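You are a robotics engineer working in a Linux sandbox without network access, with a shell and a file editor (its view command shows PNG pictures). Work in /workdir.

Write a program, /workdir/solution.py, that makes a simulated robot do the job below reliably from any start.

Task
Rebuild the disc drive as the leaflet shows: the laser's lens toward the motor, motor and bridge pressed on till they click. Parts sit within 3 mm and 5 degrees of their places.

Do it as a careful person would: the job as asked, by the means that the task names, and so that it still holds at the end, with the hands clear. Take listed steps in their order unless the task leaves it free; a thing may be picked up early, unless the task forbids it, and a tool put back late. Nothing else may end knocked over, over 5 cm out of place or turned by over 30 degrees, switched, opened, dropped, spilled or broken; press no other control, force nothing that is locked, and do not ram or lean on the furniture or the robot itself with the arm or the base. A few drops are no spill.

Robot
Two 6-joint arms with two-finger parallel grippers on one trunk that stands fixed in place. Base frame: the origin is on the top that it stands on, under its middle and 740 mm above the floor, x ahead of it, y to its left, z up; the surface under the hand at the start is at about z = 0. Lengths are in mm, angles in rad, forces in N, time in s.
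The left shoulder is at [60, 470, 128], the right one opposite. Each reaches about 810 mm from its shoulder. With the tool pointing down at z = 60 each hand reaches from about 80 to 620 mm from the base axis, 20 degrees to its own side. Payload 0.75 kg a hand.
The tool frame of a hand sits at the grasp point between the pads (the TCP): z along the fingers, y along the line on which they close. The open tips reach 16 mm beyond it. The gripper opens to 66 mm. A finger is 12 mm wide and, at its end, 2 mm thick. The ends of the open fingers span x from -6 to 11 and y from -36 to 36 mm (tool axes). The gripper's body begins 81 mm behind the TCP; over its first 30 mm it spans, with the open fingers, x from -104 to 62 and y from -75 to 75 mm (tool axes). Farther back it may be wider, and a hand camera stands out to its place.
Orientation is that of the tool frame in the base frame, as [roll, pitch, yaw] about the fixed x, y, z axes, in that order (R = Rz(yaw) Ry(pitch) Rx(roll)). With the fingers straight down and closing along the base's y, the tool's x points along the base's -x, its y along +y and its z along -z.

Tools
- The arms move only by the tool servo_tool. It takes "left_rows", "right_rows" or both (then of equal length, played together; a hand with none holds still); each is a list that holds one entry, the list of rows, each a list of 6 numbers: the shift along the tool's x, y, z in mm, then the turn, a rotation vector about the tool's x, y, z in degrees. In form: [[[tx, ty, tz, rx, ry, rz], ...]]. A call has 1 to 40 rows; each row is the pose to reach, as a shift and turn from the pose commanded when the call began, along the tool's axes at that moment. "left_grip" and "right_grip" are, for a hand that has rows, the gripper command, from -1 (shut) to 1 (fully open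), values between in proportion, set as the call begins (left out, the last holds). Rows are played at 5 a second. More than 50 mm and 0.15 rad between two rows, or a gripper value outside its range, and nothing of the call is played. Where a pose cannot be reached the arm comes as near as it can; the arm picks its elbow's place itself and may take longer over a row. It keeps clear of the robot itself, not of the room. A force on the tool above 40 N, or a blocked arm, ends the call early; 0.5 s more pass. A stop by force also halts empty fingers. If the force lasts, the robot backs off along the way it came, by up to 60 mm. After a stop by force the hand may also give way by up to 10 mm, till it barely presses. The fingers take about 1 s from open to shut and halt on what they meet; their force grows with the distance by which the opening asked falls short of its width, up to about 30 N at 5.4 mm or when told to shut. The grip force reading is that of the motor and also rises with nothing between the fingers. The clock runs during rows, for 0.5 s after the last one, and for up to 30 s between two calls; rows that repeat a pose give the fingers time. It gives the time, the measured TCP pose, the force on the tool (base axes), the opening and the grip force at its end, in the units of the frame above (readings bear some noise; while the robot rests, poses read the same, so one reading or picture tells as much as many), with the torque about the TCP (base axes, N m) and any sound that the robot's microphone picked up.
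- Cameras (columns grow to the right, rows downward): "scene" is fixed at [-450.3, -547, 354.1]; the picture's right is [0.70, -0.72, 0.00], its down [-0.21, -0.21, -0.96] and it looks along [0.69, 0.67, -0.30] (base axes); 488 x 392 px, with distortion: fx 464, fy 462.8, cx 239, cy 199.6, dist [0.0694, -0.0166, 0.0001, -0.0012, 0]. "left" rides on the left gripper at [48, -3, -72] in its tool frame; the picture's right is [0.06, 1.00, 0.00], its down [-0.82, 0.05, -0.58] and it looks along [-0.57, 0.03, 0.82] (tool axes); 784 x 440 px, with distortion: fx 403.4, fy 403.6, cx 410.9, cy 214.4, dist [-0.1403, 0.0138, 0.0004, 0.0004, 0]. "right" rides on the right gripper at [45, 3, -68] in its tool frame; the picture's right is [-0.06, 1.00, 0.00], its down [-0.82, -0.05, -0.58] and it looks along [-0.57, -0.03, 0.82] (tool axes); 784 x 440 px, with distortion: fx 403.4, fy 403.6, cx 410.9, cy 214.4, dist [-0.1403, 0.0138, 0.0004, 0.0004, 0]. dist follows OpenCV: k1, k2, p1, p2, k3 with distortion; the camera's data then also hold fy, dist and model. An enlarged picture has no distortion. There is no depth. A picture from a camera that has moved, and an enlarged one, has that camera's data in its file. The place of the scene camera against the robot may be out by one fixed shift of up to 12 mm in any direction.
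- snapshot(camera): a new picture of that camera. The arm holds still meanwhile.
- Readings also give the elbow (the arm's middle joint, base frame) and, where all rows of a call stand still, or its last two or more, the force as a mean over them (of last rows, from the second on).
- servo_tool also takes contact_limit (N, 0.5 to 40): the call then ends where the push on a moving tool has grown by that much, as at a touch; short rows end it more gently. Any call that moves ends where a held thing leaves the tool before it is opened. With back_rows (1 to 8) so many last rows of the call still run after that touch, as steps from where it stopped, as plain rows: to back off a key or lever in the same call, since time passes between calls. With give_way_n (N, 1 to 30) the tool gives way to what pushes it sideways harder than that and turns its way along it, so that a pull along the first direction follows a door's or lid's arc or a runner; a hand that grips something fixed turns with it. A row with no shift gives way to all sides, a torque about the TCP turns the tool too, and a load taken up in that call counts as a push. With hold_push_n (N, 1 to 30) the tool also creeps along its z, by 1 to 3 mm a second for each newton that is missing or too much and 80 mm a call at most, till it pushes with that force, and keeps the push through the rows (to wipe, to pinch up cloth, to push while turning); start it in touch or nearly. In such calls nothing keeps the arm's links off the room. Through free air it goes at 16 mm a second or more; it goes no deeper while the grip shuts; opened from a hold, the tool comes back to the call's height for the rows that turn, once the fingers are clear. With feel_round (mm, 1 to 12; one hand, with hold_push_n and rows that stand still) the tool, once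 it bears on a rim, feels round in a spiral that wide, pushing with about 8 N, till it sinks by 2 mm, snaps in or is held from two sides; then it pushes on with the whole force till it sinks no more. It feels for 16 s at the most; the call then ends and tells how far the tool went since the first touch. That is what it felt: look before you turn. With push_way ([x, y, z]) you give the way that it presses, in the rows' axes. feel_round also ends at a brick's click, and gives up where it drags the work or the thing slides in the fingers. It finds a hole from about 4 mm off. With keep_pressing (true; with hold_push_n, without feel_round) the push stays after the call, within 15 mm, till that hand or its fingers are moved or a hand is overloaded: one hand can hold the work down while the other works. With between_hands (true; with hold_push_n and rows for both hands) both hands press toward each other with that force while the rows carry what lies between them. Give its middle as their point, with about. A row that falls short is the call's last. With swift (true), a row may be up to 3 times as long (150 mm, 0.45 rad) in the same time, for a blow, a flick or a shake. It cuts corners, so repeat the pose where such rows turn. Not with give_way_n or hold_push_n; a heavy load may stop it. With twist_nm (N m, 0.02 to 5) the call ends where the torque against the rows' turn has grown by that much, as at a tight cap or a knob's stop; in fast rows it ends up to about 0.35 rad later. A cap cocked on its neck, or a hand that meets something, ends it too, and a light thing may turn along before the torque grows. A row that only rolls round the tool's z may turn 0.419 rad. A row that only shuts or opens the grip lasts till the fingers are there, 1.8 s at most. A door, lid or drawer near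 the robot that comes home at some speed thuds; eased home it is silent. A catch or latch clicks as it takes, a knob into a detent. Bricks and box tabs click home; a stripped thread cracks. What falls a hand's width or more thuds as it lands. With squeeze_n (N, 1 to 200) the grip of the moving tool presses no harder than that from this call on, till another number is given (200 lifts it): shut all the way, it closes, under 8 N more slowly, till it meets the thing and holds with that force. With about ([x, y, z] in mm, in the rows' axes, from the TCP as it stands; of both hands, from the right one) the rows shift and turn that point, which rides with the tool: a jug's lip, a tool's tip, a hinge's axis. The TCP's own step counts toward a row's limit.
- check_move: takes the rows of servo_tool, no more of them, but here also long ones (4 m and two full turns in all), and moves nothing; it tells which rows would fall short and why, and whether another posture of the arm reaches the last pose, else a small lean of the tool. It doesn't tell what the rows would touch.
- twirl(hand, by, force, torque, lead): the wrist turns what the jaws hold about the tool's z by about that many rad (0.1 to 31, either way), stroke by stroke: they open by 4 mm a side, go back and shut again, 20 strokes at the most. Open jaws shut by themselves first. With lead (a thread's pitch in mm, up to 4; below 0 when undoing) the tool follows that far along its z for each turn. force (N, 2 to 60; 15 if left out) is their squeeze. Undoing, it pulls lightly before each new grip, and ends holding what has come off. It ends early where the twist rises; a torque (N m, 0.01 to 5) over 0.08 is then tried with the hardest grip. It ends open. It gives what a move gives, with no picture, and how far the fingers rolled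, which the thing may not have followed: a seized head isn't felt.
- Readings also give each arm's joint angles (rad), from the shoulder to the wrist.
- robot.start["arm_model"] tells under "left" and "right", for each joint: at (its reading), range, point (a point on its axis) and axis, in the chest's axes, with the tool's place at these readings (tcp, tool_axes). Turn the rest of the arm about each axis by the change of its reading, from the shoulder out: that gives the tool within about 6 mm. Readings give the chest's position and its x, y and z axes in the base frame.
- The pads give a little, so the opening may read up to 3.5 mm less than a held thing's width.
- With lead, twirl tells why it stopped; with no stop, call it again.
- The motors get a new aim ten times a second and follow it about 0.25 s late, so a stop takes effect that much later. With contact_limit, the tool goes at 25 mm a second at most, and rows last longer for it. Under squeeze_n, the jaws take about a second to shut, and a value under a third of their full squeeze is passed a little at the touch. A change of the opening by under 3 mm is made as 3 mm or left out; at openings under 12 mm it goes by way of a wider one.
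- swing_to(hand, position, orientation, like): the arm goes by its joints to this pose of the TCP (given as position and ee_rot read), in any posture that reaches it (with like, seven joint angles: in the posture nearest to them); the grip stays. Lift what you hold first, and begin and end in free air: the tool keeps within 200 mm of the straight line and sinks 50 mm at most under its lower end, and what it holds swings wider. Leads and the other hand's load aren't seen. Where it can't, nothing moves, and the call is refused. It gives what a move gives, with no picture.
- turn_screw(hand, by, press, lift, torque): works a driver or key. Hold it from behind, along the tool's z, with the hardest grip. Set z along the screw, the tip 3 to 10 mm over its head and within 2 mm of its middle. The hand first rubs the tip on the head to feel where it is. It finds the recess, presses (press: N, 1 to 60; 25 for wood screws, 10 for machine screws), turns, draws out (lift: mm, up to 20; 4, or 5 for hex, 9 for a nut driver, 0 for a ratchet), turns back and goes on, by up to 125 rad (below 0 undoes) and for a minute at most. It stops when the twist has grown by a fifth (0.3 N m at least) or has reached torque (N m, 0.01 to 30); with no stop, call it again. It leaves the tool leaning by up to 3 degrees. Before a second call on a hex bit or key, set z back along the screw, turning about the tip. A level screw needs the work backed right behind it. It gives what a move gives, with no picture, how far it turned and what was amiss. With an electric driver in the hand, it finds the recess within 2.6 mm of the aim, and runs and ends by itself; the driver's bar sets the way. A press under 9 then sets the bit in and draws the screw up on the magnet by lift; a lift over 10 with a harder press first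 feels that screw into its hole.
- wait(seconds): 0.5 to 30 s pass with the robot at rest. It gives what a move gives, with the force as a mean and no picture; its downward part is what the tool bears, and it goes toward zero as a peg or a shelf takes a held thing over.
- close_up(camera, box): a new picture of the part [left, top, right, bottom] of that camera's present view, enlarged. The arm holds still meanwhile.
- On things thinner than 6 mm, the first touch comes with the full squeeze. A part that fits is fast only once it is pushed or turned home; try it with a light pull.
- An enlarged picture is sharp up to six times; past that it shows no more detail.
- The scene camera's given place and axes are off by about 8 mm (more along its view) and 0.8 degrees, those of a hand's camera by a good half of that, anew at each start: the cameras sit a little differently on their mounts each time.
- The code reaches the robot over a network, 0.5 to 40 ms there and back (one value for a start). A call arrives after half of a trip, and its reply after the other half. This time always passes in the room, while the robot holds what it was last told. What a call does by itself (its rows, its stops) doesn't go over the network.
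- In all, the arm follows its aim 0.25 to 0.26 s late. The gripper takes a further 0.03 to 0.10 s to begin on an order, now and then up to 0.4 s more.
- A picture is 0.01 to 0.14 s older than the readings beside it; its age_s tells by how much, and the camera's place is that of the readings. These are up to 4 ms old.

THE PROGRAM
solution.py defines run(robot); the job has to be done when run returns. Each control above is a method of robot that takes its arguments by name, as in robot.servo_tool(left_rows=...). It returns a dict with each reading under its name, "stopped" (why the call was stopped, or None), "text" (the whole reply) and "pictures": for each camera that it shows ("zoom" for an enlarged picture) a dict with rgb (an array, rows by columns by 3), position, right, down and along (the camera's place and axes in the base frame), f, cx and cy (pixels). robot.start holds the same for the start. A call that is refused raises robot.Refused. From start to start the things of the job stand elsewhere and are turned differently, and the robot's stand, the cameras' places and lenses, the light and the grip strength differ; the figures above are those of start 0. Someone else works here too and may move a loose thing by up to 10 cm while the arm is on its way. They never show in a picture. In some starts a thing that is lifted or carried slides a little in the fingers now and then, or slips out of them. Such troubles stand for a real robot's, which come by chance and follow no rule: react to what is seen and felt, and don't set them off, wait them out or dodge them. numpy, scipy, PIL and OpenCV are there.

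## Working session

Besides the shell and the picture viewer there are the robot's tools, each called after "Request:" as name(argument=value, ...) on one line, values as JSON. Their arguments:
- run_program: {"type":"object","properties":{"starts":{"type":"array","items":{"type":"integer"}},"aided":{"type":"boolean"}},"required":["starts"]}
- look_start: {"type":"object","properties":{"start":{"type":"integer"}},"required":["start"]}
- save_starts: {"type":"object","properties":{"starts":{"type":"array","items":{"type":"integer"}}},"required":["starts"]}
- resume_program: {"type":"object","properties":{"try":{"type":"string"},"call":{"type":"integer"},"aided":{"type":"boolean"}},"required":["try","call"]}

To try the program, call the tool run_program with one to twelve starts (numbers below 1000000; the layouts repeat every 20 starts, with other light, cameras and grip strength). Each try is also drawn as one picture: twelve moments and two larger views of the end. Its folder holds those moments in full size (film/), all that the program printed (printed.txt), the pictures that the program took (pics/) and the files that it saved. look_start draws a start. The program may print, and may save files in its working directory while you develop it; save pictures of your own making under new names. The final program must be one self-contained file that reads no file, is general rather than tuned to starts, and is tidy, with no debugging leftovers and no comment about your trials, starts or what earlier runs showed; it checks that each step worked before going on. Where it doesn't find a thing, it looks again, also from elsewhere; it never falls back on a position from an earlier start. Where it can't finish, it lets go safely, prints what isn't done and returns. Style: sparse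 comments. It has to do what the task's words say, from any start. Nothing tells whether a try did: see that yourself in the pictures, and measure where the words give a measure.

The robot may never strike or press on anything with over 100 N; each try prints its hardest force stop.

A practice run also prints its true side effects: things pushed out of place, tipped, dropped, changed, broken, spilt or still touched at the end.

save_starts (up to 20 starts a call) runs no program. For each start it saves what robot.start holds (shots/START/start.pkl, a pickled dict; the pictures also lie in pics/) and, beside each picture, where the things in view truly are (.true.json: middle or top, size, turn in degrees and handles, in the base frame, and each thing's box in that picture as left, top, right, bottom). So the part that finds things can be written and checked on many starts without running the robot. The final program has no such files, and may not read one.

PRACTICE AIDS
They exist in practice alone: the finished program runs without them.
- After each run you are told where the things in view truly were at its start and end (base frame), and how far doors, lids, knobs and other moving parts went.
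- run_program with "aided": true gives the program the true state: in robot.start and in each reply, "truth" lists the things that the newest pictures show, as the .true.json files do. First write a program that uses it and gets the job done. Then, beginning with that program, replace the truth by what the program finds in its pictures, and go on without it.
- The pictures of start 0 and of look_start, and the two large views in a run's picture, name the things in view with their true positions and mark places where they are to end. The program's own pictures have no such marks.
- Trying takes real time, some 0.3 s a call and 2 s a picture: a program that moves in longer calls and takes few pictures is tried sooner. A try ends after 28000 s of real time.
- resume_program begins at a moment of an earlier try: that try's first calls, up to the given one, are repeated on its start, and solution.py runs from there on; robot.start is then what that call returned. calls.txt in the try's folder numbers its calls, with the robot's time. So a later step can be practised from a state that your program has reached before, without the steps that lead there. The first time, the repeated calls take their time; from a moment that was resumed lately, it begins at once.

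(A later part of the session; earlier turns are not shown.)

```bash
cd /workdir; cat src/c_arm.py src/d_hand.py
```

```text
from a_vision import *

# ---------------------------------------------------------------- arms

UPPER_ARM, FOREARM, HAND = np.array([59.5, 0.0, 300.0]), 300.0, 199.7
LOWEST = np.array([-3.0, -1.7, 0.55, -2.0, 0.25, -2.98])
HIGHEST = np.array([3.0, 1.16, 2.95, 2.0, 2.14, 2.98])
SCATTER = np.array([1.2, 2.0, 3.0, 2.0, 2.5, 3.0]) * 1e-3
SLACK = np.array([1.5, 4.0, 7.0, 0.0, 0.0, 0.0]) * 1e-3
LEEWAY = np.array([0.45, 0.45, 1.5, 0.02, 0.02, 0.01])


def about_y(a):
    c, s = np.cos(a), np.sin(a)
    return np.array([[c, 0, s], [0, 1, 0], [-s, 0, c]])


def about_z(a):
    c, s = np.cos(a), np.sin(a)
    return np.array([[c, -s, 0], [s, c, 0], [0, 0, 1]])


def downward(yaw, lean=0.0):
    """Fingers down, the camera looking toward yaw, the tips leaning that way (degrees)."""
    return spin(yaw) @ about_y(-np.radians(lean)) @ np.diag([-1.0, 1.0, -1.0])


def levers(q):
    """The loads on the shoulder and the elbow, about 1 at full stretch."""
    outer = np.sin(q[1] + q[2])
    return (UPPER_ARM @ [np.cos(q[1]), 0, np.sin(q[1])] + FOREARM * outer) / 500, outer


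class Arm:
    """One arm, in the coordinates of its own readings. Its commands lead each joint by that joint's friction."""

    def __init__(self, robot, side):
        self.robot, self.side = robot, side
        self.shoulder = np.array([60.0, 470.0 if side == "left" else -470.0, 128.0])
        self.take(robot.start)
        self.command = self.forward(self.q - [0, 0.010, 0.004, 0, 0, 0])
        self.way = np.zeros(6)
        self.band = np.zeros((6, 2))
        self.band_doubt = np.array([np.diag([4e-3, h]) ** 2 for h in (7e-4, 2.5e-3, 1.5e-3, 7e-4, 7e-4, 7e-4)])
        self.sounds = ""

    def links(self, q):
        """The elbow, the wrist and the tool's pose."""
        R = about_z(q[0]) @ about_y(q[1])
        elbow = self.shoulder + R @ UPPER_ARM
        R = R @ about_y(q[2])
        wrist = elbow + FOREARM * R[:, 2]
        R = R @ about_z(q[3]) @ about_y(q[4]) @ about_z(q[5])
        return elbow, wrist, pose(R, wrist + HAND * R[:, 2])

    def forward(self, q):
        return self.links(q)[2]

    def joints(self, T):
        w = T[:3, 3] - HAND * T[:3, 2] - self.shoulder
        upper, d = np.linalg.norm(UPPER_ARM), np.linalg.norm(w)
        bend = np.arccos(np.clip((d * d - upper ** 2 - FOREARM ** 2) / (2 * upper * FOREARM), -1, 1))
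        skew = np.arctan2(UPPER_ARM[0], UPPER_ARM[2])
        rise = np.arctan2(np.hypot(w[0], w[1]), w[2]) - np.arctan2(FOREARM * np.sin(bend), upper + FOREARM * np.cos(bend))
        waist = np.arctan2(w[1], w[0])
        R = (about_z(waist) @ about_y(rise + bend)).T @ T[:3, :3]
        return np.array([waist, rise - skew, bend + skew, np.arctan2(R[1, 2], R[0, 2]),
                         np.arccos(np.clip(R[2, 2], -1, 1)), np.arctan2(R[2, 1], -R[2, 0])])

    def lead(self, q):
        """How far the command has to be ahead of each joint: sag, and friction that grows with the load."""
        inner, outer = levers(q)
        middle = np.array([0, -20 * inner, -9 * outer, 0, 0, 0]) * 1e-3 + self.band[:, 0]
        half = np.array([2.3, 13.5 * inner, 6.5 * outer, 1.5, 2.2, 1.5]) * 1e-3 + self.band[:, 1]
        return middle + self.way * np.maximum(half, 0)

    def take(self, reply):
        self.read = pose(Rotation.from_euler("xyz", reply[self.side + "_ee_rot"]).as_matrix(), reply[self.side + "_position"])
        self.q = self.joints(self.read)
        self.opening = reply[self.side + "_opening"]
        self.grip_force = reply[self.side + "_grasp_force"]
        self.force = np.array(reply[self.side + "_ft_force"])
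        self.stopped = reply.get("stopped")

    def play(self, aims, **options):
        """Sends commanded poses as they are."""
        back = inv(self.command)
        rows = [np.r_[(back @ T)[:3, 3], np.degrees(rotvec(back @ T))].round(4).tolist() for T in aims]
        reply = self.robot.servo_tool(**{self.side + "_rows": [rows]}, **options)
        self.take(reply)
        self.command = self.read if self.stopped else aims[-1]
        self.sounds += "".join(line for line in reply["text"].lower().splitlines() if "sound" in line)
        return not self.stopped

    def follow(self, path, learn=True, **options):
        """Goes through these joint places; True if nothing stopped it."""
        aims, q = [], self.q
        for goal in path:
            going = np.abs(goal - q) > 2.5e-4
            self.way = np.where(going, np.sign(goal - q), self.way)
            q = np.where(going, goal, q)
            aims.append(self.forward(q + self.lead(q)))
        aims = self._subdivided(aims)
        before = self.q
        for k in range(0, len(aims), 40):
            if not self.play(aims[k:k + 40], **options):
                return False
        if learn:
            self._learn(before, q)
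        return True

    def _subdivided(self, aims):
        rows, last = [], self.command
        for T in aims:
            x = gap(T, last)
            n = 1 + int(max(np.linalg.norm(x[:3]) / 48, np.linalg.norm(x[3:]) / 0.145))
            rows += [moved(last, x * k / n) for k in range(1, n + 1)]
            last = T
        return rows

    def _learn(self, before, goal):
        """A small Kalman filter per joint for the middle and the half width of its dead band."""
        travel = np.linalg.norm(self.q - before)
        miss = goal - self.q
        for j in range(6):
            self.band_doubt[j] += np.diag([(0.008 * travel) ** 2 + 7e-4 ** 2, (0.001 * travel) ** 2 + 1e-4 ** 2])
            if abs(goal[j] - before[j]) > 2.5e-4:
                h = np.array([1.0, self.way[j]])
                gain = self.band_doubt[j] @ h / (h @ self.band_doubt[j] @ h + SCATTER[j] ** 2)
                self.band[j] += gain * np.clip(miss[j], -0.015, 0.015)
                self.band_doubt[j] -= np.outer(gain, h @ self.band_doubt[j])

    def route(self, stops, pace, start=None):
        """Joint places along straight lines through the stops, eased in and out; pace is in mm a row, for each leg."""
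        knots = [self.read if start is None else start] + list(stops)
        Q = np.array([self.joints(T) for T in knots])
        P = np.array([T[:3, 3] for T in knots])
        rows = np.maximum(np.linalg.norm(np.diff(P, axis=0), axis=1) / pace, np.abs(np.diff(Q, axis=0)).max(1) / 0.12)
        marks = np.r_[0, np.cumsum(rows + 1e-6)]
        path, done = [], 0.0
        while done < marks[-1]:
            done = min(marks[-1], done + min(1.0, 0.35 + done, 0.15 + 0.5 * (marks[-1] - done)))
            T = self.forward([np.interp(done, marks, column) for column in Q.T])
            path.append(self.joints(pose(T[:3, :3], [np.interp(done, marks, column) for column in P.T])))
        return path + path[-1:]

    def glide(self, stops, pace=35.0, **options):
        return self.follow(self.route(stops, pace), **options)

    def nudge(self, T, pace=4.0, **options):
        """A short move. Where it can, the wrist makes up for heavy joints that would have to turn back a little."""
        J = jacobian(lambda q: gap(self.forward(q), self.read), self.q) / LEEWAY[:, None]
        miss = J @ (self.joints(T) - self.q)
        free = np.ones(6, bool)
        for _ in range(3):
            step = np.zeros(6)
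            step[free] = np.linalg.lstsq(J[:, free], miss, rcond=None)[0]
            free &= (step * self.way >= 0) | (np.abs(step) > SLACK)
        rows = 1 + int(np.linalg.norm(T[:3, 3] - self.read[:3, 3]) / pace)
        return self.follow([self.q + step * min(1, k / rows) for k in range(1, rows + 2)], **options)

    def settle(self, T, within=1.0, tries=3):
        """Nudges until the readings are within so many times the leeway of the pose."""
        for _ in range(tries):
            miss = gap(T, self.read) / LEEWAY
            if max(np.hypot(*miss[:2]), np.abs(miss[2:]).max()) < within or not self.nudge(T):
                break

    def grip(self, opening, rows=6, **options):
        """Sets the fingers (mm; 0 shuts them) while the arm holds still."""
        return self.play([self.command] * rows, **{self.side + "_grip": float(np.clip(opening / 33 - 1, -1, 1))}, **options)
from b_parts import *
from c_arm import *

# ---------------------------------------------------------------- hands and their cameras

TIP = np.array([2.8, 0.0, 16.0])
MODEL_NOISE = np.linalg.inv(belief(0.6, 0.2))


class Trouble(Exception):
    """A step that did not work."""


def note(*words):  #dev
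    print(len(globals().get("LOG", ())) - 1, *words)  #dev


def finger_edges(opening):
    lines = []
    for s in SIDES:
        inner, outer, far, near_root, far_root = [(x, s * (opening / 2 + y), z) for x, y, z in (
            (7.64, 0.09, 16), (7.64, 1.65, 16), (-2.06, -0.13, 15.5), (13.66, 14.66, -14), (-20.14, 4.94, -34))]
        lines += [(outer, near_root), (inner, far), (far, far_root), (inner, outer)]
    return Shape(lines=lines, step=1.0)


def hand_solids(opening, stroke=0.0):
    """A finger over its closing stroke, its root, the camera and the body, as half spaces n . (x, |y|, z) <= d."""
    def box(x0, x1, y0, y1, z0, z1):
        return [(-1, 0, 0, -x0), (1, 0, 0, x1), (0, -1, 0, -y0), (0, 1, 0, y1), (0, 0, -1, -z0), (0, 0, 1, z1)]
    w = opening / 2
    finger = [(0, 0, 1, 16), (0, 0, -1, 81), (0, -1, -0.1, stroke - w - 1.5), (0, 1, 0.434, w + 8.6), (1, 0, 0.2, 10.9), (-1, 0, 0.365, 7.9)]
    planes = np.array([finger, box(-35, 24.5, w + 3.5, w + 25, -81, -42.5), box(25, 80, -27, 27, -100, -56),
                       box(-104, 62, -75, 75, -150, -81)], float)
    return planes / np.linalg.norm(planes[..., :3], axis=-1, keepdims=True)


class View:
    """A picture with the camera's and the tool's pose in the bench frame."""

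    def __init__(self, picture, camera, tool):
        self.picture, self.camera, self.tool = picture, camera, tool
        self.back = inv(camera)
        self.anchored, self.height_doubt = False, 3.0

    def shows(self, P, margin=3):
        return self.picture.shows(apply(self.back, P).reshape(-1, 3), margin)

    def occluders(self, things):
        return [(thing.kind.shape, self.back @ thing.T, 0.6) for thing in things]


class Hand(Arm):
    """An arm in the bench frame. What it sees of the bench calibrates its joints; its fingers calibrate its camera."""

    def __init__(self, robot, side):
        super().__init__(robot, side)
        first = Picture(robot.start["pictures"][side])
        self.given_mount = self.mount = inv(self.read) @ first.given
        self.finger_fits = []
        u, v = np.meshgrid(np.arange(1.5, first.width, 4), np.arange(1.5, first.height, 4))
        self.rays = first.rays(np.dstack([u, v])).reshape(*u.shape, 3)
        self.cast, self.open_picture = first.cast, first
        first.covered = self._cover(first)
        # The bench's pose, the joints' offsets, the tool's offset, and the give of shoulder and elbow.
        self.expected = np.r_[275.0, np.zeros(19)]
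        self.spread = np.r_[90, 90, 4, np.radians([0.3, 0.3, 2] + [2.2] * 6), [1.5] * 3, np.radians([0.5] * 3 + [0.8] * 2)]
        self.x, self.covariance = self.expected.copy(), np.diag(self.spread ** 2)
        self.sightings = []
        self.anchor, self.residual = np.eye(4), np.zeros(6)

    def offsets(self, q, x):
        return x[6:12] + np.r_[0, x[18:] * levers(q), 0, 0, 0]

    def model(self, q, x):
        return inv(moved(np.eye(4), x[:6])) @ self.forward(q + self.offsets(q, x)) @ moved(np.eye(4), x[12:18]) @ self.mount

    def local(self, camera):
        """What the last sighting showed beyond the model; it holds only nearby."""
        return self.residual * np.exp(-np.sum((gap(camera, self.anchor) * [1, 1, 1, 150, 150, 150]) ** 2) / 150 ** 2)

    def camera(self):
        C = self.model(self.q, self.x)
        return moved(C, self.local(C))

    def tool(self):
        return self.camera() @ inv(self.mount)

    def from_base(self):
        return inv(moved(np.eye(4), self.x[:6]))

    def posture(self, T):
        """The joint readings at which the tool is at T, or None if it can't get there."""
        C = T @ self.mount
        C = moved(C, -self.local(C))
        wanted = moved(np.eye(4), self.x[:6]) @ C @ inv(moved(np.eye(4), self.x[12:18]) @ self.mount)
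        true = self.joints(wanted)
        q = true - self.offsets(true - self.offsets(true, self.x), self.x)
        return q if true[2] > 0.3 and (q > LOWEST).all() and (q < HIGHEST).all() else None

    def reading(self, T):
        q = self.posture(T)
        if q is None:
            raise Trouble("a pose is out of reach")
        return self.forward(q)

    def doubt(self):
        """The covariance of the camera's pose."""
        C = self.model(self.q, self.x)
        J = jacobian(lambda x: gap(self.model(self.q, x), C), self.x)
        return 2 * J @ self.covariance @ J.T + MODEL_NOISE

    def viewpoint(self, target, R, distance, above=16.0):
        """The tool pose with orientation R that shows the target so many degrees above the picture's middle."""
        ray = np.array([0, -np.sin(np.radians(above)), np.cos(np.radians(above))])
        return pose(R, target - R @ apply(self.mount, ray * distance))

    def look(self, things=(), holding=None):
        """Takes a picture; things may hide the bench, and so may the held (kind, pose in the tool frame)."""
        picture = Picture(self.robot.snapshot(camera=self.side)["pictures"][self.side])
        self.read = picture.given @ inv(self.given_mount)
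        self.q = self.joints(self.read)
        if len(self.finger_fits) < 3 and self.opening > 60:
            self._find_fingers(picture)
        picture.covered = self._cover(picture)
        picture.balance(self.cast)
        self.cast = picture.cast
        others = [(thing.kind.shape, inv(self.camera()) @ thing.T, 1.0) for thing in things]
        if holding:
            others.append((holding[0].shape, inv(self.mount) @ holding[1], 1.5))
        anchored = self._find_bench(picture, others)
        view = View(picture, self.camera(), self.tool())
        view.anchored, view.height_doubt = anchored, min(np.sqrt(self.doubt()[2, 2]), 4.0)
        return view

    def _find_fingers(self, picture):
        edges, guess, prior = finger_edges(self.opening), inv(self.given_mount), belief(6, 0.3)
        starts = [inv(self.mount)] if self.finger_fits else [
            locate(picture, edges, moved(guess, np.r_[0, 0, d, 0, 0, 0]), prior, 50, tries=2).T for d in (-12, -6, 0, 6, 12)]
        fit = max((refine(picture, edges, T, guess, prior, scales=(10, 6, 4, 2.5, 1.8)) for T in starts), key=lambda f: f.score)
        note("fingers", self.side, round(fit.score, 2), inv(fit.T)[:3, 3].round(2))  #dev
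        if fit.score > 0.72:
            self.finger_fits.append((fit.score, gap(inv(fit.T), self.given_mount)))
            scores, shifts = zip(*self.finger_fits)
            self.mount = moved(self.given_mount, np.average(shifts, 0, np.array(scores) ** 12))

    def _cover(self, picture):
        covered = np.zeros(self.rays.shape[:2], bool)
        for s in SIDES:
            eye, d = self.mount[:3, 3] * [1, s, 1], self.rays @ self.mount[:3, :3].T * [1, s, 1]
            for planes in hand_solids(self.opening)[:2]:
                rate = d @ planes[:, :3].T
                t = (planes[:, 3] - planes[:, :3] @ eye) / rate
                covered |= np.where(rate < 0, t, 0).max(-1) < np.where(rate > 0, t, np.inf).min(-1)
        covered = cv2.resize(np.uint8(covered), (picture.width, picture.height), interpolation=cv2.INTER_NEAREST)
        return cv2.dilate(covered, np.ones((9, 9))) > 0

    def _find_bench(self, picture, others):
        guess = inv(self.camera())
        A = jacobian(lambda x: gap(inv(moved(inv(guess), x)), guess), np.zeros(6))
        doubt = A @ self.doubt() @ A.T
        prior = np.linalg.inv(doubt)
        shift = np.sqrt(np.trace(doubt[:2, :2]))
        pixels = shift * picture.f / max(guess[2, 3], 150)
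        if pixels > 22 and picture.shows(apply(guess, CHASSIS.cloud)).mean() < 0.3:
            return False
        if pixels > 22:
            fit = self._search_chassis(picture, guess, min(2.5 * shift, 170))
            if fit.score > 0.45:
                fit = refine(picture, BENCH, fit.T, guess, prior / 4, others, (3, 1.8))
        elif pixels > 2:
            fit = locate(picture, BENCH, guess, prior, min(3 * pixels, 45), others, tries=2)
        else:
            fit = refine(picture, BENCH, guess, guess, prior, others)
        note("bench", self.side, round(pixels, 1), round(fit.score, 2), fit.count, gap(inv(fit.T), inv(guess))[:3].round(1))  #dev
        if fit.score < 0.45 or fit.count < 60:
            return False
        A = jacobian(lambda x: gap(inv(moved(inv(fit.T), x)), fit.T), np.zeros(6))
        H = A.T @ fit.information @ A
        self.sightings.append((self.q, inv(fit.T), H @ np.linalg.inv(np.eye(6) + MODEL_NOISE @ H)))
        self._calibrate()
        self.anchor = self.model(self.q, self.x)
        self.residual = gap(inv(fit.T), self.anchor)
        return True

    def _search_chassis(self, picture, guess, reach):
        starts = [guess]
        for reach in (reach, 12):
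            middle = starts[0]
            poses = [middle @ pose(spin(a)) for a in (-9, -4.5, 0, 4.5, 9)]
            poses = [moved(T, np.r_[T[:3, 3] * k, 0, 0, 0]) for T in poses for k in (0, -0.07, 0.07)]
            starts = [T for _, T in match(picture, CHASSIS, poses, reach)[:3]]
        fits = [locate(picture, CHASSIS, T, belief(20, 5), 14, tries=1) for T in starts]
        return max((refine(picture, CHASSIS, f.T, f.T, belief(20, 5), scales=(8, 5, 3, 1.8)) for f in fits), key=lambda f: f.score)

    def _calibrate(self):
        for _ in range(4 if len(self.sightings) < 5 else 1):
            H = np.diag(self.spread ** -2.0)
            g = H @ (self.x - self.expected)
            for q, seen, W in self.sightings[:6] + self.sightings[6:][-30:]:
                miss = gap(self.model(q, self.x), seen)
                J = jacobian(lambda x: gap(self.model(q, x), seen), self.x)
                if len(self.sightings) > 4:
                    W = W / (1 + miss @ W @ miss / 40)
                H += J.T @ W @ J
                g += J.T @ W @ miss
            self.covariance = np.linalg.inv(H)
            self.x = self.x - self.covariance @ g
```

```bash
cd /workdir; cat src/e_world.py src/f_plan.py
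```

```text
from d_hand import *

# ---------------------------------------------------------------- finding things

AREA = (-320, 230, -490, 430)
LEAFLET_FOOT, LEAFLET_SLOPE, LEAFLET_HEIGHT = 170.0, 193 / 265, 265.0


class Thing:
    def __init__(self, kind, T, quality=0.0):
        self.kind, self.T, self.quality = kind, T, quality
        self.seat, self.failures = None, 0

    def middle(self):
        return apply(self.T, self.kind.shape.centre)

    def cloud(self):
        return apply(self.T, self.kind.shape.cloud)


def levelled(kind, T):
    """For a round part, the same pose with its y axis level; the right way up if both ends are alike."""
    if kind is DAMPER and T[2, 2] < 0:
        T = T @ pose(rot([np.pi, 0, 0]), 2 * kind.shape.centre)
    if kind.period == 0 and tilt(T) > 3:
        T = T @ pose(about_z(np.arctan2(T[2, 1], T[2, 0])))
    return T


def rests(kind, upright):
    """Orientations in which a part may be found."""
    if upright:
        return [spin(a) for a in ([0] if kind.round else range(0, 360, 10 if kind.large else 15))]
    if kind.large:
        return [spin(a) @ rot(np.radians(v)) for a in range(0, 360, 10) for v in ((12, 0, 0), (-12, 0, 0), (0, 8, 0), (0, -8, 0))]
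    tipped = lambda way, angle: spin(way) @ about_y(np.radians(angle))
    if kind.round:
        angles = (30, 90) if kind is DAMPER else (18, 36, 65, 90, 125)
        return [tipped(w, a) for a in angles for w in range(0, 360, 20)] + [tipped(0, 180)]
    return ([tipped(w, 24) @ spin(a) for w in range(0, 360, 60) for a in range(0, 360, 20)] + [tipped(w, 180) for w in range(0, 360, 20)]
            + [tipped(w, 90) @ spin(a) for w in range(0, 360, 20) for a in range(0, 360, 90)])


class World:
    """What is known of the things on the bench."""

    def __init__(self):
        self.things = []
        self.duds = []
        self.leaflet_ys = np.arange(-300.0, 301, 15)

    def others(self, thing):
        return [t for t in self.things if t is not thing]

    def ground(self, P, without=None):
        """The height of the table, the fixture or a fitted part under each point."""
        above = np.c_[np.reshape(P, (-1, 3))[:, :2], np.full(np.size(P) // 3, 200.0)]
        drop = np.minimum(BENCH.cast(above, -UP)[1], 200)
        for thing in self.others(without):
            if thing.seat:
                drop = np.minimum(drop, thing.kind.shape.cast(apply(inv(thing.T), above), -thing.T[2, :3])[1])
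        return 200 - drop

    def leaflet(self):
        z, y = np.meshgrid(np.arange(0, LEAFLET_HEIGHT + 1, 15), self.leaflet_ys)
        return np.c_[LEAFLET_FOOT + LEAFLET_SLOPE * z.ravel(), y.ravel(), z.ravel()]

    def trim_leaflet(self, view):
        """The leaflet does not stand where the table shows behind its foot."""
        y, z = np.meshgrid(self.leaflet_ys, [15, 25, 35.0])
        green = view.picture.paints(apply(view.back, np.dstack([LEAFLET_FOOT + LEAFLET_SLOPE * z, y, z])))[..., TABLE]
        self.leaflet_ys = self.leaflet_ys[(green.min(0) < 0.7) | (np.abs(self.leaflet_ys) < 120)]

    def spots(self, view, kind, inside):
        """Places in the picture that have about a part's colours and size, the likeliest first."""
        cell, level = 2.5, 10 + kind.shape.centre[2]
        if not hasattr(view, "plan"):
            x, y = np.meshgrid(np.arange(*AREA[:2], cell), np.arange(*AREA[2:], cell), indexing="ij")
            view.floor = np.dstack([x, y, np.full_like(x, 15)])
            view.plan = view.picture.paints(apply(view.back, view.floor))
        paints = np.unique(kind.shape.paint)
        blob = np.zeros(view.plan.shape[:2], np.float32)
        for group, size in [(paints, kind.size)] + [([p], kind.size / 2) for p in paints if p == ORANGE]:
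            seen = np.minimum(view.plan[..., group].sum(-1), 1).astype(np.float32)
            inner, outer = (cv2.GaussianBlur(seen, (0, 0), k * size / cell) for k in (0.45, 1.5))
            blob = np.maximum(blob, inner - outer)
        peaks = (blob > 0.22) & (blob >= cv2.dilate(blob, np.ones((int(kind.size / cell) * 2 + 1,) * 2)))
        P = view.floor[peaks][np.argsort(-blob[peaks])]
        eye = view.camera[:3, 3]
        P = eye + (P - eye) * (level - eye[2]) / (15 - eye[2])
        on_leaflet = (P[:, 0] > LEAFLET_FOOT + 8) & (np.abs(P[:, 1:2] - self.leaflet_ys).min(1) < 10)
        in_chassis = (np.abs(P[:, :2]) < [88, 98]).all(1)
        return P[~on_leaflet & (inside | ~in_chassis) & (np.linalg.norm(P - eye, axis=1) < 520)]

    def rested(self, view, kind, T, level):
        """T moved along the line of sight until the part lies on that level."""
        ray = apply(T, kind.shape.centre) - view.camera[:3, 3]
        return pose(T[:3, :3], T[:3, 3] + ray * (level - apply(T, kind.shape.cloud)[:, 2].min()) / ray[2])

    def judge(self, view, kind, T, prior, others, scales=(9, 5, 3, 1.8)):
        """Fits a part from a guess (bench frame). Its quality counts both edges and colours."""
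        guess, prior = view.back @ T, turned(prior, view.back)
        phases = np.arange(0, kind.period, 4) if 0 < kind.period < 90 else [0]
        fit = max((refine(view.picture, kind.shape, G, G, prior, others, scales) for G in (guess @ pose(spin(a)) for a in phases)),
                  key=lambda f: f.score)
        if fit.count < 20:
            return Thing(kind, T)
        thing = Thing(kind, levelled(kind, view.camera @ fit.T))
        thing.edges, thing.colours = fit.score, max(match(view.picture, kind.shape, [fit.T], 0)[0][0], 0)
        thing.quality = thing.edges * np.sqrt(thing.colours)
        return thing

    def hiders(self, view, without=None):
        return view.occluders(t for t in self.others(without) if t.seat) + [(CHASSIS, view.back, -1.0)]

    def recognise(self, view, kind, spot, reach, without=None, passes=(True, False)):
        """The part of that kind that best explains the picture within reach of the spot: upright, or else tipped."""
        others = self.hiders(view, without)
        best = Thing(kind, pose(p=spot))
        for upright in passes:
            poses = [view.back @ pose(R, spot - R @ kind.shape.centre) for R in rests(kind, upright)]
            ranked = [(s, T) for s, T in match(view.picture, kind.shape, poses, reach) if s > 0.2]
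            for k, (_, T) in enumerate(ranked[:(1 if kind.round else 3) if upright else 5]):
                if kind.large:
                    T = match(view.picture, kind.shape, [T @ pose(spin(a)) for a in range(-6, 7, 2)], 8)[0][1]
                T = view.camera @ T
                around = apply(T, kind.shape.centre) + kind.size * np.array([[0, 0, 0], [1, 0, 0], [-1, 0, 0], [0, 1, 0], [0, -1, 0]])
                levels = np.unique(self.ground(around, without).round())[:3]
                for level in np.unique(np.r_[levels, [STANDS] * kind.large]) if upright else levels[:1]:
                    prior = belief([6, 6, view.height_doubt + 0.7], [1, 1, 10]) if upright else belief([6, 6, 4], 15)
                    thing = self.judge(view, kind, self.rested(view, kind, T, level), prior, others)
                    thing.quality -= np.interp(tilt(thing.T), [6, 12, 90, 180], [0, 0.04, 0.08, 0.2])
                    best = max(best, thing, key=lambda t: t.quality)
            if best.quality > 0.7:
                break
        return best

    def review(self, view, without=None):
        """Forgets the loose parts that are plainly no longer where they were."""
        for thing in self.others(without):
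            if thing.seat or not view.shows(thing.cloud()[::5], 10).all() or np.linalg.norm(thing.middle() - view.camera[:3, 3]) > 400:
                continue
            outline, bare = (Outline(view.picture, thing.kind.shape, view.back @ thing.T, hiders) for hiders in (
                view.occluders(self.others(thing)) + [(CHASSIS, view.back, 0.0)], ()))
            if len(outline.P) > 0.8 * len(bare.P) and match(view.picture, thing.kind.shape, [view.back @ thing.T], 10)[0][0] < 0.15:
                note("gone", thing.kind.name, describe(thing))  #dev
                self.things.remove(thing)

    def notice(self, view, inside=False):
        """Adds the missing parts that the picture shows."""
        self.trim_leaflet(view)
        for upright in (True, False):
            for kind in self.missing():
                for spot in self.spots(view, kind, inside)[:kind.count + (4 if upright else 2)]:
                    if any(t.quality > (0.55 if upright else 0.45) and self.covers(t, spot) for t in self.things):
                        continue
                    if any(k is kind and np.linalg.norm(spot - p) < 15 for k, p in self.duds):
                        continue
                    thing = self.recognise(view, kind, spot, 45 if kind.large else 8, passes=[upright])
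                    if thing.quality > 0.3: note("  spot", kind.name, spot.round(), describe(thing))  #dev
                    if thing.quality > 0.38:
                        self.add(thing)

    @staticmethod
    def covers(thing, point):
        local = np.abs(apply(inv(thing.T), point) - thing.kind.shape.centre)
        return (local < np.ptp(thing.kind.shape.cloud, axis=0) / 2 + 5).all()

    def add(self, thing):
        rivals = [t for t in self.things if self.covers(t, thing.middle()) or self.covers(thing, t.middle())]
        rivals = [t for t in rivals if not t.seat or t.kind is thing.kind]
        if any(t.seat or t.quality >= thing.quality for t in rivals):
            return
        self.things = [t for t in self.things if t not in rivals] + [thing]
        same = sorted((t for t in self.things if t.kind is thing.kind), key=lambda t: (not t.seat, -t.quality))
        self.things = [t for t in self.things if t not in same[thing.kind.count:]]

    def missing(self, least=0.5):
        return [k for k in sorted(KINDS, key=lambda k: not k.large) if sum(t.kind is k and (t.quality > least or bool(t.seat)) for t in self.things) < k.count]


def describe(t):  #dev
    return "%s yaw %.1f tilt %.1f q %.2f (e %.2f c %.2f)" % (t.T[:3, 3].round(1), np.degrees(np.arctan2(t.T[1, 0], t.T[0, 0])), tilt(t.T), t.quality, getattr(t, "edges", 0), getattr(t, "colours", 0))  #dev
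from e_world import *

# ---------------------------------------------------------------- planning

LEANS = (0, 10, -10, 17, -17, 24, -24, 31, -31, 38, -38)
ROOMY = 7.0
CORNERS = np.array([(x, y, z) for x0, x1, y1, z in ((25, 80, 27, -56), (-104, 62, 75, -81)) for x in (x0, x1) for y in (-y1, y1)], float)


def column(middle, radius, height):
    a, z = np.meshgrid(np.linspace(0, 2 * np.pi, 20, endpoint=False), np.arange(0, height, 20))
    return np.c_[middle[0] + radius * np.cos(a.ravel()), middle[1] + radius * np.sin(a.ravel()), z.ravel()]


def thinned(P, cell=2.5):
    return P[np.unique(np.floor(P / cell) @ [1e6, 1e3, 1], return_index=True)[1]]


def box_planes(kind, G):
    """The box round a part that lies at G, as half spaces."""
    normals = np.vstack([G[:3, :3].T, -G[:3, :3].T])
    return np.c_[normals, (apply(G, kind.shape.cloud) @ normals.T).max(0)]


def depth_in(solids, P):
    """About how far the nearest point is outside the convex solids."""
    if not len(P):
        return 99.0
    return float((np.tensordot(P, solids[..., :3], (1, 2)) - solids[..., 3]).max(2).min())


def grip_pose(yaw, lean, tip):
    """The tool's pose in the frame of the part that it holds."""
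    R = downward(yaw, lean)
    return pose(R, tip * UP - R @ TIP)


def backed(T, distance):
    return T @ pose(p=(0, 0, -distance))


class Plan:
    """A way to carry a part: the tool's pose at the pick, and the part's pose at the other end."""

    def __init__(self, cost, hand, width, pick, goal):
        self.cost, self.hand, self.width, self.pick, self.goal = cost, hand, width, pick, goal


class Space:
    """The room that a hand has, with one thing left out."""

    def __init__(self, world, hand, without=None):
        self.world, self.hand, self.without = world, hand, without
        base = hand.from_base()
        self.shoulder = apply(base, hand.shoulder)
        self.mast = apply(base, np.zeros(3))
        clouds = [BENCH.cloud[BENCH.cloud[:, 2] > 9], world.leaflet(), column(self.mast, 60, 420), column(self.shoulder, 62, 200)]
        self.cloud = thinned(np.vstack(clouds + [t.cloud() for t in world.others(without)]))

    def clearance(self, T, opening, stroke=0.0, load=None, cloud=None):
        """Millimetres between the hand, with its load, and anything else."""
        cloud = self.cloud if cloud is None else cloud
        P = (cloud - T[:3, 3]) @ T[:3, :3]
        P = P[(np.abs(P - [-10, 0, -50]) < [130, 110, 130]).all(1)]
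        solids = hand_solids(opening, stroke)
        folded = np.c_[P[:, 0], np.abs(P[:, 1]), P[:, 2]]
        near = (np.abs(P[:, :2]) < [60, 80]).all(1)
        room = min(depth_in(solids[:2], folded[near]), depth_in(solids[2:], folded[P[:, 2] < -30]) - 4, apply(T, CORNERS)[:, 2].min() - 12)
        return room if load is None else min(room, depth_in(load[None], P))

    def footing(self, T, opening, stroke):
        """The height of the fingertips over what is under them."""
        tips = apply(T, [(x, s * (opening / 2 + y), 16) for x in (-2, 7.7) for s in SIDES for y in (1.7, -stroke)])
        return (tips[:, 2] - self.world.ground(tips, self.without)).min()

    def strain(self, T):
        """How awkward a pose is for the arm; infinite if it is out of reach or the arm has no room."""
        q = self.hand.posture(T)
        if q is None:
            return np.inf
        elbow, wrist, _ = self.hand.links(q)
        forearm = np.linspace(elbow, wrist, 5)
        if np.hypot(*forearm[:, :2].T).min() < 115 or elbow[1] > abs(self.hand.shoulder[1]) + 20:
            return np.inf
        margin = np.minimum(q - LOWEST, HIGHEST - q)
        return 12 * np.maximum(0.2 - margin, 0).sum() + 3 * max(1.1 - q[2], 0) + 0.3 * abs(q[5])

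    def cost(self, T, opening, stroke, headroom):
        """Grows as a pose gets tight or awkward."""
        strain = self.strain(T)
        if np.isfinite(strain):
            strain = max(strain, self.strain(raised(T, headroom)) - 1)
        if not np.isfinite(strain):
            return np.inf
        room = self.clearance(T, opening, stroke)
        footing = self.footing(T, opening, stroke)
        return strain + max(ROOMY - room, 0) + 6 * max(1 - room, 0) + 2 * max(2 - footing, 0) + 6 * max(-footing, 0)

    def way(self, T, opening, load=None, pace=35.0):
        """Joint places that lead to T: straight up, across at the lowest safe height, and straight down."""
        hand, here = self.hand, self.hand.tool()
        far = np.linalg.norm((T - here)[:2, 3])
        hub = self.shoulder + 330 * unit(-self.shoulder * [1, 1, 0] + [100, 0, 0])
        best, most = None, -np.inf
        for height, via in [(h, False) for h in (0, 50, 70, 90, 115, 150)] + [(h, True) for h in (110, 160, 210)]:
            if height == 0 and far > 25 and min(here[2, 3], T[2, 3]) < 62:
                continue
            ends = [raised(E, max(height + 16 - E[2, 3], 0)) for E in (here, T)]
            middle = [pose(downward(np.degrees(np.arctan2(*(hub - self.shoulder)[1::-1]))), [*hub[:2], height])] * via
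            postures = [hand.posture(S) for S in [ends[0]] + middle + [ends[1], T]]
            if any(q is None for q in postures[1:]):
                continue
            stops = [hand.forward(q) for q in postures if q is not None]
            across = hand.route(stops[1:-1] or stops[:1], 20.0, start=stops[0])
            if any(((q < LOWEST - 0.04) | (q > HIGHEST + 0.04)).any() for q in across):
                continue
            poses = [hand.model(q, hand.x) @ inv(hand.mount) for q in across]
            room = min(self.clearance(S, opening, 0, load) for S in poses)
            if room > most:
                best, most = stops, room
            if room > (12 if far > 25 else 1):
                break
        if best is None or most < -4:
            raise Trouble("there is no free way")
        paces = np.full(len(best), pace)
        paces[[0, -1]] = np.minimum(pace, 18.0)
        return hand.route(best, paces)


def grips(kind):
    """(yaw in the part's frame, width) of each way to close on a part."""
    if kind.round:
        return [(yaw, kind.grips[0][1]) for yaw in range(0, 360, 15)]
    return [(way + turn, width) for way, width in kind.grips for turn in (90, 270)]


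def open_for(width):
    return min(width + 14, 66)


def loosened(width):
    return min(width + 7, 64)


def plan_carry(world, hands, thing, goals, active, leans=LEANS, keep=None):
    """The cheapest way to carry a thing to one of the goals. goals(grip in the part's frame) gives (extra cost, pose) pairs.
    keep is a tool pose that the hand in use is already near."""
    kind, best = thing.kind, Plan(np.inf, None, 0, None, None)
    own = thinned(thing.cloud())
    for hand in sorted(hands, key=lambda h: h is not active):
        space = Space(world, hand, thing)
        for lean in leans:
            for k, tip in enumerate(kind.tips):
                base = 0.09 * abs(lean) + 0.7 * k + 1.0 * (hand is not active)
                if base >= best.cost:
                    continue
                picks = []
                for yaw, width in grips(kind):
                    grip = grip_pose(yaw, lean, tip + 5 * np.sin(np.radians(abs(lean))))
                    T, opening = thing.T @ grip, open_for(width)
                    if T[2, 2] > -0.7 or hand.posture(backed(T, 45)) is None:
                        continue
                    cost = base + space.cost(T, opening, (opening - width) / 2, 40) + 12 * abs(T[2, 1])
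                    if keep is not None and hand is active:
                        cost += min(np.linalg.norm(gap(T, keep)[3:]) * 8, 2.0) - 2.0
                    if cost < best.cost and space.clearance(T, opening, cloud=own) > 0.5:
                        picks.append((cost, yaw, width, grip, T))
                for cost, yaw, width, grip, T in sorted(picks, key=lambda p: p[0])[:1 if kind.round and tilt(thing.T) < 10 else 6]:
                    for extra, goal in goals(grip):
                        if cost + extra < best.cost:
                            place = goal @ grip
                            total = cost + extra + space.cost(place, loosened(width), 4, 45) + 0.25 * np.linalg.norm(gap(place, T)[3:])
                            if total < best.cost:
                                best = Plan(total, hand, width, T, goal)
    return best


def seat_goals(seat):
    turns = range(0, 360, 15) if seat.kind.round else [0]
    return lambda grip: [(0.0, seat.T @ pose(spin(a))) for a in turns]


def resting_goals(world, thing):
    """Free places on the board, with the part as near upright as the grip allows."""
    kind = thing.kind
    x, y = np.meshgrid(np.arange(-110.0, 111, 20), np.arange(-310.0, 311, 20))
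    spots = np.c_[x.ravel(), y.ravel()]
    taken = np.vstack([BENCH.cloud[BENCH.cloud[:, 2] > 9]] + [t.cloud() for t in world.others(thing)])[::4, :2]
    room = np.linalg.norm(spots[:, None] - taken, axis=2).min(1) - kind.shape.radius
    room[(np.abs(spots) < [90, 100]).all(1)] = -99
    worth = np.minimum(room, 45) - 0.08 * np.linalg.norm(spots - [-20, np.copysign(200, thing.T[1, 3])], axis=1)
    spots = spots[np.argsort(-worth)[:2]]

    def goals(grip):
        found = []
        for lean in (0, 20, -20, 34, -34):
            for yaw in range(0, 360, 30):
                R = downward(yaw, lean) @ grip[:3, :3].T
                slope = tilt(pose(R))
                if slope < 33 or slope < tilt(thing.T) - 45:
                    low = (kind.shape.cloud @ R[2]).min()
                    found += [(0.06 * abs(lean) + 0.1 * slope + 0.4 * k, pose(R, np.r_[spot - (R @ kind.shape.centre)[:2], 8 - low]))
                              for k, spot in enumerate(spots)]
        return sorted(found, key=lambda pair: pair[0])[:48]
    return goals


class Survey:
    """Chooses views that show what has not been seen yet, nearest to a place first."""

    def __init__(self, world, focus, spread):
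        x, y = np.meshgrid(np.arange(*AREA[:2], 25.0), np.arange(*AREA[2:], 25.0))
        self.world, self.P = world, np.c_[x.ravel(), y.ravel(), np.full(x.size, 12.0)]
        behind = (self.P[:, 0] > LEAFLET_FOOT) & (np.abs(self.P[:, 1]) < 130)
        self.worth = ~behind / (1 + (np.linalg.norm(self.P[:, :2] - focus[:2], axis=1) / spread) ** 4)

    def shown(self, picture, camera):
        C = apply(inv(camera), self.P)
        ray = self.P - camera[:3, 3]
        far = np.linalg.norm(ray, axis=1)
        return picture.shows(C, 22) * np.clip((480 - far) / 100, 0, 1) * np.clip((-ray[:, 2] / far - 0.5) / 0.2, 0, 1)

    def saw(self, view):
        self.worth *= 1 - 0.9 * self.shown(view.picture, view.camera)

    def next_view(self, hands, active):
        best = (0.0, None, None)
        chosen = np.argsort(-self.worth)[:120]
        targets = thinned(self.P[chosen], 70)
        for hand in hands:
            space, views = Space(self.world, hand), []
            for target in targets:
                outward = np.degrees(np.arctan2(*(target - space.shoulder)[1::-1]))
                for turn in (0, 50, -50, 100, -100, 160):
                    for lean in (-14, 8):
                        T = hand.viewpoint(target, downward(outward + turn, lean), 270, 14)
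                        gain = self.worth @ self.shown(hand.open_picture, T @ hand.mount)
                        views.append((gain * (1.0 if hand is active else 0.6) * (1 - abs(turn) / 900), T))
            for gain, T in sorted(views, key=lambda pair: -pair[0]):
                if gain <= best[0]:
                    break
                if space.strain(T) < 4 and space.clearance(T, 66) > 25:
                    best = (gain, hand, T)
        return best
```

```bash
cd /workdir; cat src/g_job.py
```

```text
from f_plan import *

# ---------------------------------------------------------------- the job

PARKS = {"left": (330, 340, 230), "right": (230, -400, 250)}


class Dropped(Trouble):
    """The part has left the fingers."""


class Load:
    """A part in the fingers, at G in the tool frame."""

    def __init__(self, thing, G, width):
        self.thing, self.kind, self.G, self.width = thing, thing.kind, G, width


def misplacement(seat, T):
    """How far a part is from its seat: sideways, upward (mm), and its turn (degrees)."""
    x = gap(T, seat.T)
    return np.hypot(*x[:2]), x[2], tilt(T) if seat.kind.round else np.degrees(np.linalg.norm(x[3:]))


class Job:
    def __init__(self, robot):
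        self.hands = [Hand(robot, side) for side in ("left", "right")]
        self.world = World()
        self.seats = leaflet_steps()
        self.hand, self.load = None, None
        self.survey = Survey(self.world, np.array([-40.0, -90.0]), 300)

    # ---- moving and looking

    def park(self, hand):
        x, y, z = PARKS[hand.side]
        T = pose(downward(np.degrees(np.arctan2(y - hand.shoulder[1], x - hand.shoulder[0]))), (x, y, z))
        if hand.sightings:
            hand.follow(Space(self.world, hand).way(hand.model(hand.joints(T), hand.x) @ inv(hand.mount), hand.opening))
        else:
            hand.glide([T])

    def use(self, hand):
        if self.hand not in (None, hand):
            self.park(self.hand)
        self.hand = hand

    def travel(self, T, opening=None):
        hand, load = self.hand, self.load
        space = Space(self.world, hand, load and load.thing)
        path = space.way(T, opening or hand.opening, load and box_planes(load.kind, load.G), 28.0 if load else 38.0)
        options = {hand.side + "_grip": opening / 33 - 1} if opening else {}
        if not hand.follow(path, **options):
            note("stopped", hand.stopped)  #dev
            self.check_load()
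            hand.glide([raised(hand.read, 25)])
            raise Trouble("the arm was stopped on its way")
        self.check_load()

    def check_load(self):
        if self.load and self.hand.opening < self.load.width - 6.5:
            raise Dropped("the %s left the fingers" % self.load.kind.name)

    def look(self):
        load = self.load
        return self.hand.look(self.world.others(load and load.thing), load and (load.kind, load.G))

    def scan(self, T, inside=False):
        self.travel(T, 66)
        view = self.look()
        self.world.review(view)
        self.world.notice(view, inside)
        self.survey.saw(view)

    def calibrate(self, hand):
        """Finds the chassis, then views it from other sides to learn how this arm's readings are off."""
        self.use(hand)
        inward = -60.0 if hand.side == "left" else 60.0
        for shift in ((0, 0), (60, 0), (-60, 0), (0, 60), (0, -60)):
            hand.glide([hand.reading(hand.viewpoint(np.array([*shift, 10.0]), downward(inward, 8), 330, 18))])
            view = self.look()
            if view.anchored:
                break
        else:
            raise Trouble("the chassis was not found")
        self.world.trim_leaflet(view)
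        for turn, lean, distance in ((-55, 5, 260), (70, 8, 230)):
            target = np.array([0, -inward, 10])
            views = [hand.viewpoint(target, downward(inward + np.sign(inward) * k * turn, lean), distance) for k in (1, 0.6, 0.3)]
            space = Space(self.world, hand)
            for T in views:
                if np.isfinite(space.strain(T)) and space.clearance(T, 66) > 30:
                    self.scan(T)
                    break

    def search(self, wanted, views, inside=False, hands=None):
        """Looks at what has not been seen yet until wanted() holds."""
        for _ in range(views):
            if wanted():
                break
            gain, hand, T = self.survey.next_view(hands or self.hands, self.hand)
            note("search", round(gain, 1), hand and hand.side, hand and T[:3, 3].round(), [k.name for k in self.world.missing()])  #dev
            if hand is None:
                break
            self.use(hand)
            self.scan(T, inside)

    def loose(self, kind):
        return [t for t in self.world.things if t.kind is kind and not t.seat]

    def lose(self, thing, spread):
        """The thing is somewhere round where it was."""
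        if thing in self.world.things:
            self.world.things.remove(thing)
        self.survey = Survey(self.world, thing.middle(), spread)

    def find(self, kind):
        self.search(lambda: any(t.quality > 0.45 for t in self.loose(kind)), 12, inside=True)
        if not self.loose(kind):
            self.survey, self.world.duds = Survey(self.world, np.zeros(3), 250), []
            raise Trouble("no %s was found" % kind.name)
        return min(self.loose(kind), key=lambda t: (t.quality < 0.5, t.failures, tilt(t.T) > 15, np.linalg.norm(t.middle())))

    # ---- taking

    def plan(self, thing, seat, keep=None):
        """A plan to the seat if there is a fair one, else to a free place on the board."""
        plan = plan_carry(self.world, self.hands, thing, seat_goals(seat), self.hand, keep=keep) if tilt(thing.T) < 55 else None
        if plan is None or plan.cost > 14:
            leans = (0, 20, -20, 35, -35, 50, -50, 58, -58) + ((80, -80, 110, -110, 145, -145, 180) if tilt(thing.T) > 60 else ())
            other = plan_carry(self.world, self.hands, thing, resting_goals(self.world, thing), self.hand, leans, keep)
            if plan is None or other.cost + 8 < plan.cost:
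                plan, seat = other, None
        if plan.hand is None:
            raise Trouble("the %s can't be reached" % thing.kind.name)
        plan.seat = seat
        note("plan", plan.hand.side, "cost %.1f" % plan.cost, "seat" if seat else "rest", "tool", plan.pick[:3, 3].round(), plan.pick[:3, 2].round(2), plan.pick[:3, 0].round(2))  #dev
        return plan

    def inspect(self, thing, reach):
        """A close look at a loose thing; False if it is not there."""
        view = self.look()
        seen = self.world.recognise(view, thing.kind, thing.middle(), reach, thing)
        note("inspect", thing.kind.name, describe(seen), "moved", (seen.middle() - thing.middle()).round(1))  #dev
        if seen.quality > 0.36:
            thing.T, thing.quality = seen.T, max(seen.quality, 0.51)
            self.world.review(view, thing)
            return True
        self.world.duds.append((thing.kind, thing.middle()))
        self.lose(thing, 110)
        self.world.notice(view)
        self.survey.saw(view)
        return False

    def approach(self, thing, seat):
        """Brings a hand over the thing, with a plan that rests on a close look."""
        plan = self.plan(thing, seat)
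        for k in range(4):
            self.use(plan.hand)
            over = backed(plan.pick, 45)
            self.travel(over, 66)
            if not self.inspect(thing, 35 if thing.kind.large else 20):
                raise Trouble("the %s is not where it was seen" % thing.kind.name)
            plan = self.plan(thing, seat, plan.pick)
            x = gap(backed(plan.pick, 45), over)
            if plan.hand is self.hand and np.linalg.norm(x[:3]) < 14 and np.linalg.norm(x[3:]) < 0.15:
                break
        self.use(plan.hand)
        return plan

    def take(self, thing, plan):
        hand, kind = self.hand, thing.kind
        opening = open_for(plan.width)
        above = hand.reading(backed(plan.pick, 16))
        hand.glide([above], 12.0, **{hand.side + "_grip": opening / 33 - 1})
        hand.settle(above, 2.5, 2)
        target = hand.reading(plan.pick)
        hand.nudge(target)
        hand.settle(target, 2.0, 2)
        G = inv(hand.tool()) @ thing.T
        note("take miss", gap(hand.tool(), plan.pick)[:3].round(1), hand.stopped)  #dev
        hand.grip(0, 8, squeeze_n=kind.squeeze)
        note("gripped", hand.opening, hand.grip_force)  #dev
        if not plan.width - 6 < hand.opening < plan.width + 3:
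            hand.grip(opening)
            hand.glide([backed(hand.read, 30)], 10.0)
            raise Trouble("the fingers missed the %s" % kind.name)
        G[1, 3] -= apply(G, kind.shape.centre)[1]
        self.load = Load(thing, G, plan.width)
        hand.glide([raised(hand.read, 14)], 6.0)
        self.check_load()

    # ---- putting

    def sight_load(self):
        """Looks at the part in the fingers and gives its pose on the bench."""
        hand, load = self.hand, self.load
        view = self.look()
        shape, to_camera = load.kind.shape, inv(hand.mount)
        prior = turned(belief([2.5, 0.7, 2.5], [1.5, 4, 1.5 if not load.kind.round else 6]), to_camera)
        guesses = [to_camera @ load.G @ pose(spin(a)) for a in (np.arange(0, load.kind.period, 4) if 0 < load.kind.period < 90 else [0])]
        fit = max((locate(view.picture, shape, G, prior, 16, tries=2) for G in guesses), key=lambda f: f.score)
        if fit.score < 0.5:
            swung = [to_camera @ pose(about_y(np.radians(a)), TIP) @ pose(p=-TIP) @ load.G for a in range(-60, 61, 10)]
            for _, G in match(view.picture, shape, swung, 12)[:3]:
                fit = max(fit, refine(view.picture, shape, G, G, prior / 4, scales=(9, 5, 3, 1.8)), key=lambda f: f.score)
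        note("in hand", load.kind.name, "score %.2f n %d" % (fit.score, fit.count), "change", (gap(hand.mount @ fit.T, load.G) * [1, 1, 1, 57, 57, 57]).round(1), "open", hand.opening, view.anchored)  #dev
        NOTES.append(("hand", len(LOG) - 1, load.kind.name, fit.T, view.camera, fit.score, hand.mount, hand.opening))  #dev
        if fit.score > 0.35:
            load.G = hand.mount @ fit.T
        return hand.tool() @ load.G

    def aim(self, goal, height):
        """The tool pose that holds the load so high over the goal; a round part keeps its turn."""
        load = self.load
        if load.kind.round:
            M = self.hand.tool() @ load.G
            axis = np.cross(M[:3, 2], goal[:3, 2])
            goal = pose(rot(unit(axis) * np.arcsin(np.linalg.norm(axis))) @ M[:3, :3], goal[:3, 3])
        return raised(goal, height) @ inv(load.G)

    def line_up(self, seat, height):
        """Brings the load straight over its seat."""
        hand = self.hand
        for k in range(6):
            M = self.sight_load()
            aside, up, turn = misplacement(seat, M)
            note("line up", (M[:3, 3] - seat.T[:3, 3]).round(1), "turn %.1f" % turn)  #dev
            slack = 1 + 0.25 * k
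            if k and aside < 0.6 * slack and abs(up - height) < 3 and turn < (0.6 if seat.kind.large else 2.0) * slack:
                break
            if tilt(M) > 25:
                raise Trouble("the %s has turned in the fingers" % seat.kind.name)
            hand.settle(hand.reading(self.aim(seat.T, height)))
            self.check_load()

    def lower(self, seat, height, **options):
        """Goes down with the load; gives how far it stayed above the height."""
        hand = self.hand
        target = hand.reading(self.aim(seat.T, height))
        hand.nudge(target, 2.5, learn=False, **options)
        self.check_load()
        note("lower to", height, "left", gap(hand.read, target)[:3].round(1), "force", hand.force, hand.stopped, hand.sounds)  #dev
        return hand.read[2, 3] - target[2, 3]

    def insert(self, seat):
        hand = self.hand
        for attempt in range(4):
            self.line_up(seat, seat.depth + 4)
            entered = seat.depth < 10 or self.lower(seat, seat.depth - 8) < 4.5
            if entered:
                self.lower(seat, -2.0)
                M = self.sight_load()
                aside, up, turn = misplacement(seat, M)
                note("lowered", (M[:3, 3] - seat.T[:3, 3]).round(1), "turn %.1f" % turn)  #dev
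                if aside < 2.5 and up < 0.7 * seat.depth:
                    return
            hand.glide([hand.reading(self.aim(seat.T, seat.depth + 6))], 5.0)
        raise Trouble("the %s would not go in" % seat.kind.name)

    def press(self, force):
        """Presses straight down."""
        hand = self.hand
        before = hand.read
        hand.sounds = ""
        hand.play([hand.command] * 15, hold_push_n=force, push_way=(-hand.read[2, :3]).round(4).tolist())
        note("press", gap(hand.read, before).round(2), hand.force, hand.stopped, LOG[-1][2]["text"].splitlines()[-3:], hand.sounds)  #dev
        hand.command = hand.read

    def release(self):
        hand, load = self.hand, self.load
        load.thing.T = hand.tool() @ load.G
        hand.grip(loosened(load.width), 4, squeeze_n=200)
        self.load = None
        hand.glide([raised(hand.read, 24), backed(raised(hand.read, 24), 20)], np.array([8.0, 14.0]))

    def put_down(self, goal):
        """Sets the load down on a free place."""
        hand, load = self.hand, self.load
        self.travel(raised(goal, 14) @ inv(load.G))
        M = self.sight_load()
        self.hand.glide([raised(hand.read, 8.5 - apply(M, load.kind.shape.cloud)[:, 2].min())], 4.0)
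        self.release()
        hand.grip(66, 2)
        self.inspect(load.thing, 25)

    def verify(self, seat, thing):
        self.hand.grip(66, 2)
        view = self.look()
        seen = self.world.judge(view, seat.kind, seat.T, belief([3, 3, 2], [3, 3, 6]), self.world.hiders(view, thing))
        aside, up, turn = misplacement(seat, seen.T)
        note("verify", seat.kind.name, describe(seen), "off", (seen.T[:3, 3] - seat.T[:3, 3]).round(1))  #dev
        NOTES.append(("seat", len(LOG) - 1, seat.kind.name, view.back @ seen.T, view.camera, seen.quality, self.hand.mount, self.hand.opening))  #dev
        if seen.quality > 0.25 and aside < 2.5 and up < 2.5 and turn < 5:
            thing.T, thing.seat, seat.part = seat.T, seat, thing
        else:
            self.inspect(thing, 20)
            raise Trouble("the %s does not sit right" % seat.kind.name)

    def fit(self, seat):
        thing = self.find(seat.kind)
        thing.failures += 1
        plan = self.approach(thing, seat)
        self.take(thing, plan)
        if not plan.seat:
            thing.failures -= 1
            return self.put_down(plan.goal)
        self.travel(raised(plan.goal, seat.depth + 12) @ inv(self.load.G))
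        self.insert(seat)
        if seat.clicks:
            self.press(28)
        self.release()
        self.verify(seat, thing)

    def recover(self, trouble):
        """Leaves the hand empty and in free air."""
        print("trouble:", trouble)
        hand, load = self.hand, self.load
        if load and not isinstance(trouble, Dropped):
            goals = resting_goals(self.world, load.thing)(inv(load.G))
            space = Space(self.world, hand, load.thing)
            costs = [extra + space.cost(goal @ inv(load.G), loosened(load.width), 4, 45) for extra, goal in goals]
            try:
                if costs and np.isfinite(min(costs)):
                    return self.put_down(goals[int(np.argmin(costs))][1])
            except Trouble as further:
                print("trouble:", further)
        if self.load:
            load.thing.T = hand.tool() @ load.G
            self.load = None
            self.lose(load.thing, 130)
            hand.grip(loosened(load.width), 3, squeeze_n=200)
            hand.glide([raised(hand.read, 30)], 10.0)

    def run(self):
        left, right = self.hands
        self.park(right)
        self.calibrate(left)
        self.search(lambda: not {DECK, BRIDGE, CLAMP} & set(self.world.missing(0.45)), 2, hands=[left])
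        self.calibrate(right)
        self.search(lambda: not self.world.missing(0.45), 7)
        for t in self.world.things: note("known", t.kind.name, describe(t))  #dev
        for seat in self.seats:
            note("=====", seat.kind.name, "t", LOG[-1][2].get("time_s"))  #dev
            for attempt in range(4):
                try:
                    self.fit(seat)
                except Trouble as trouble:
                    self.recover(trouble)
                if seat.part:
                    break
            else:
                break
        self.park(self.hand)
        print("not fitted:", [s.kind.name for s in self.seats if not s.part])


def run(robot):
    Job(robot).run()
```

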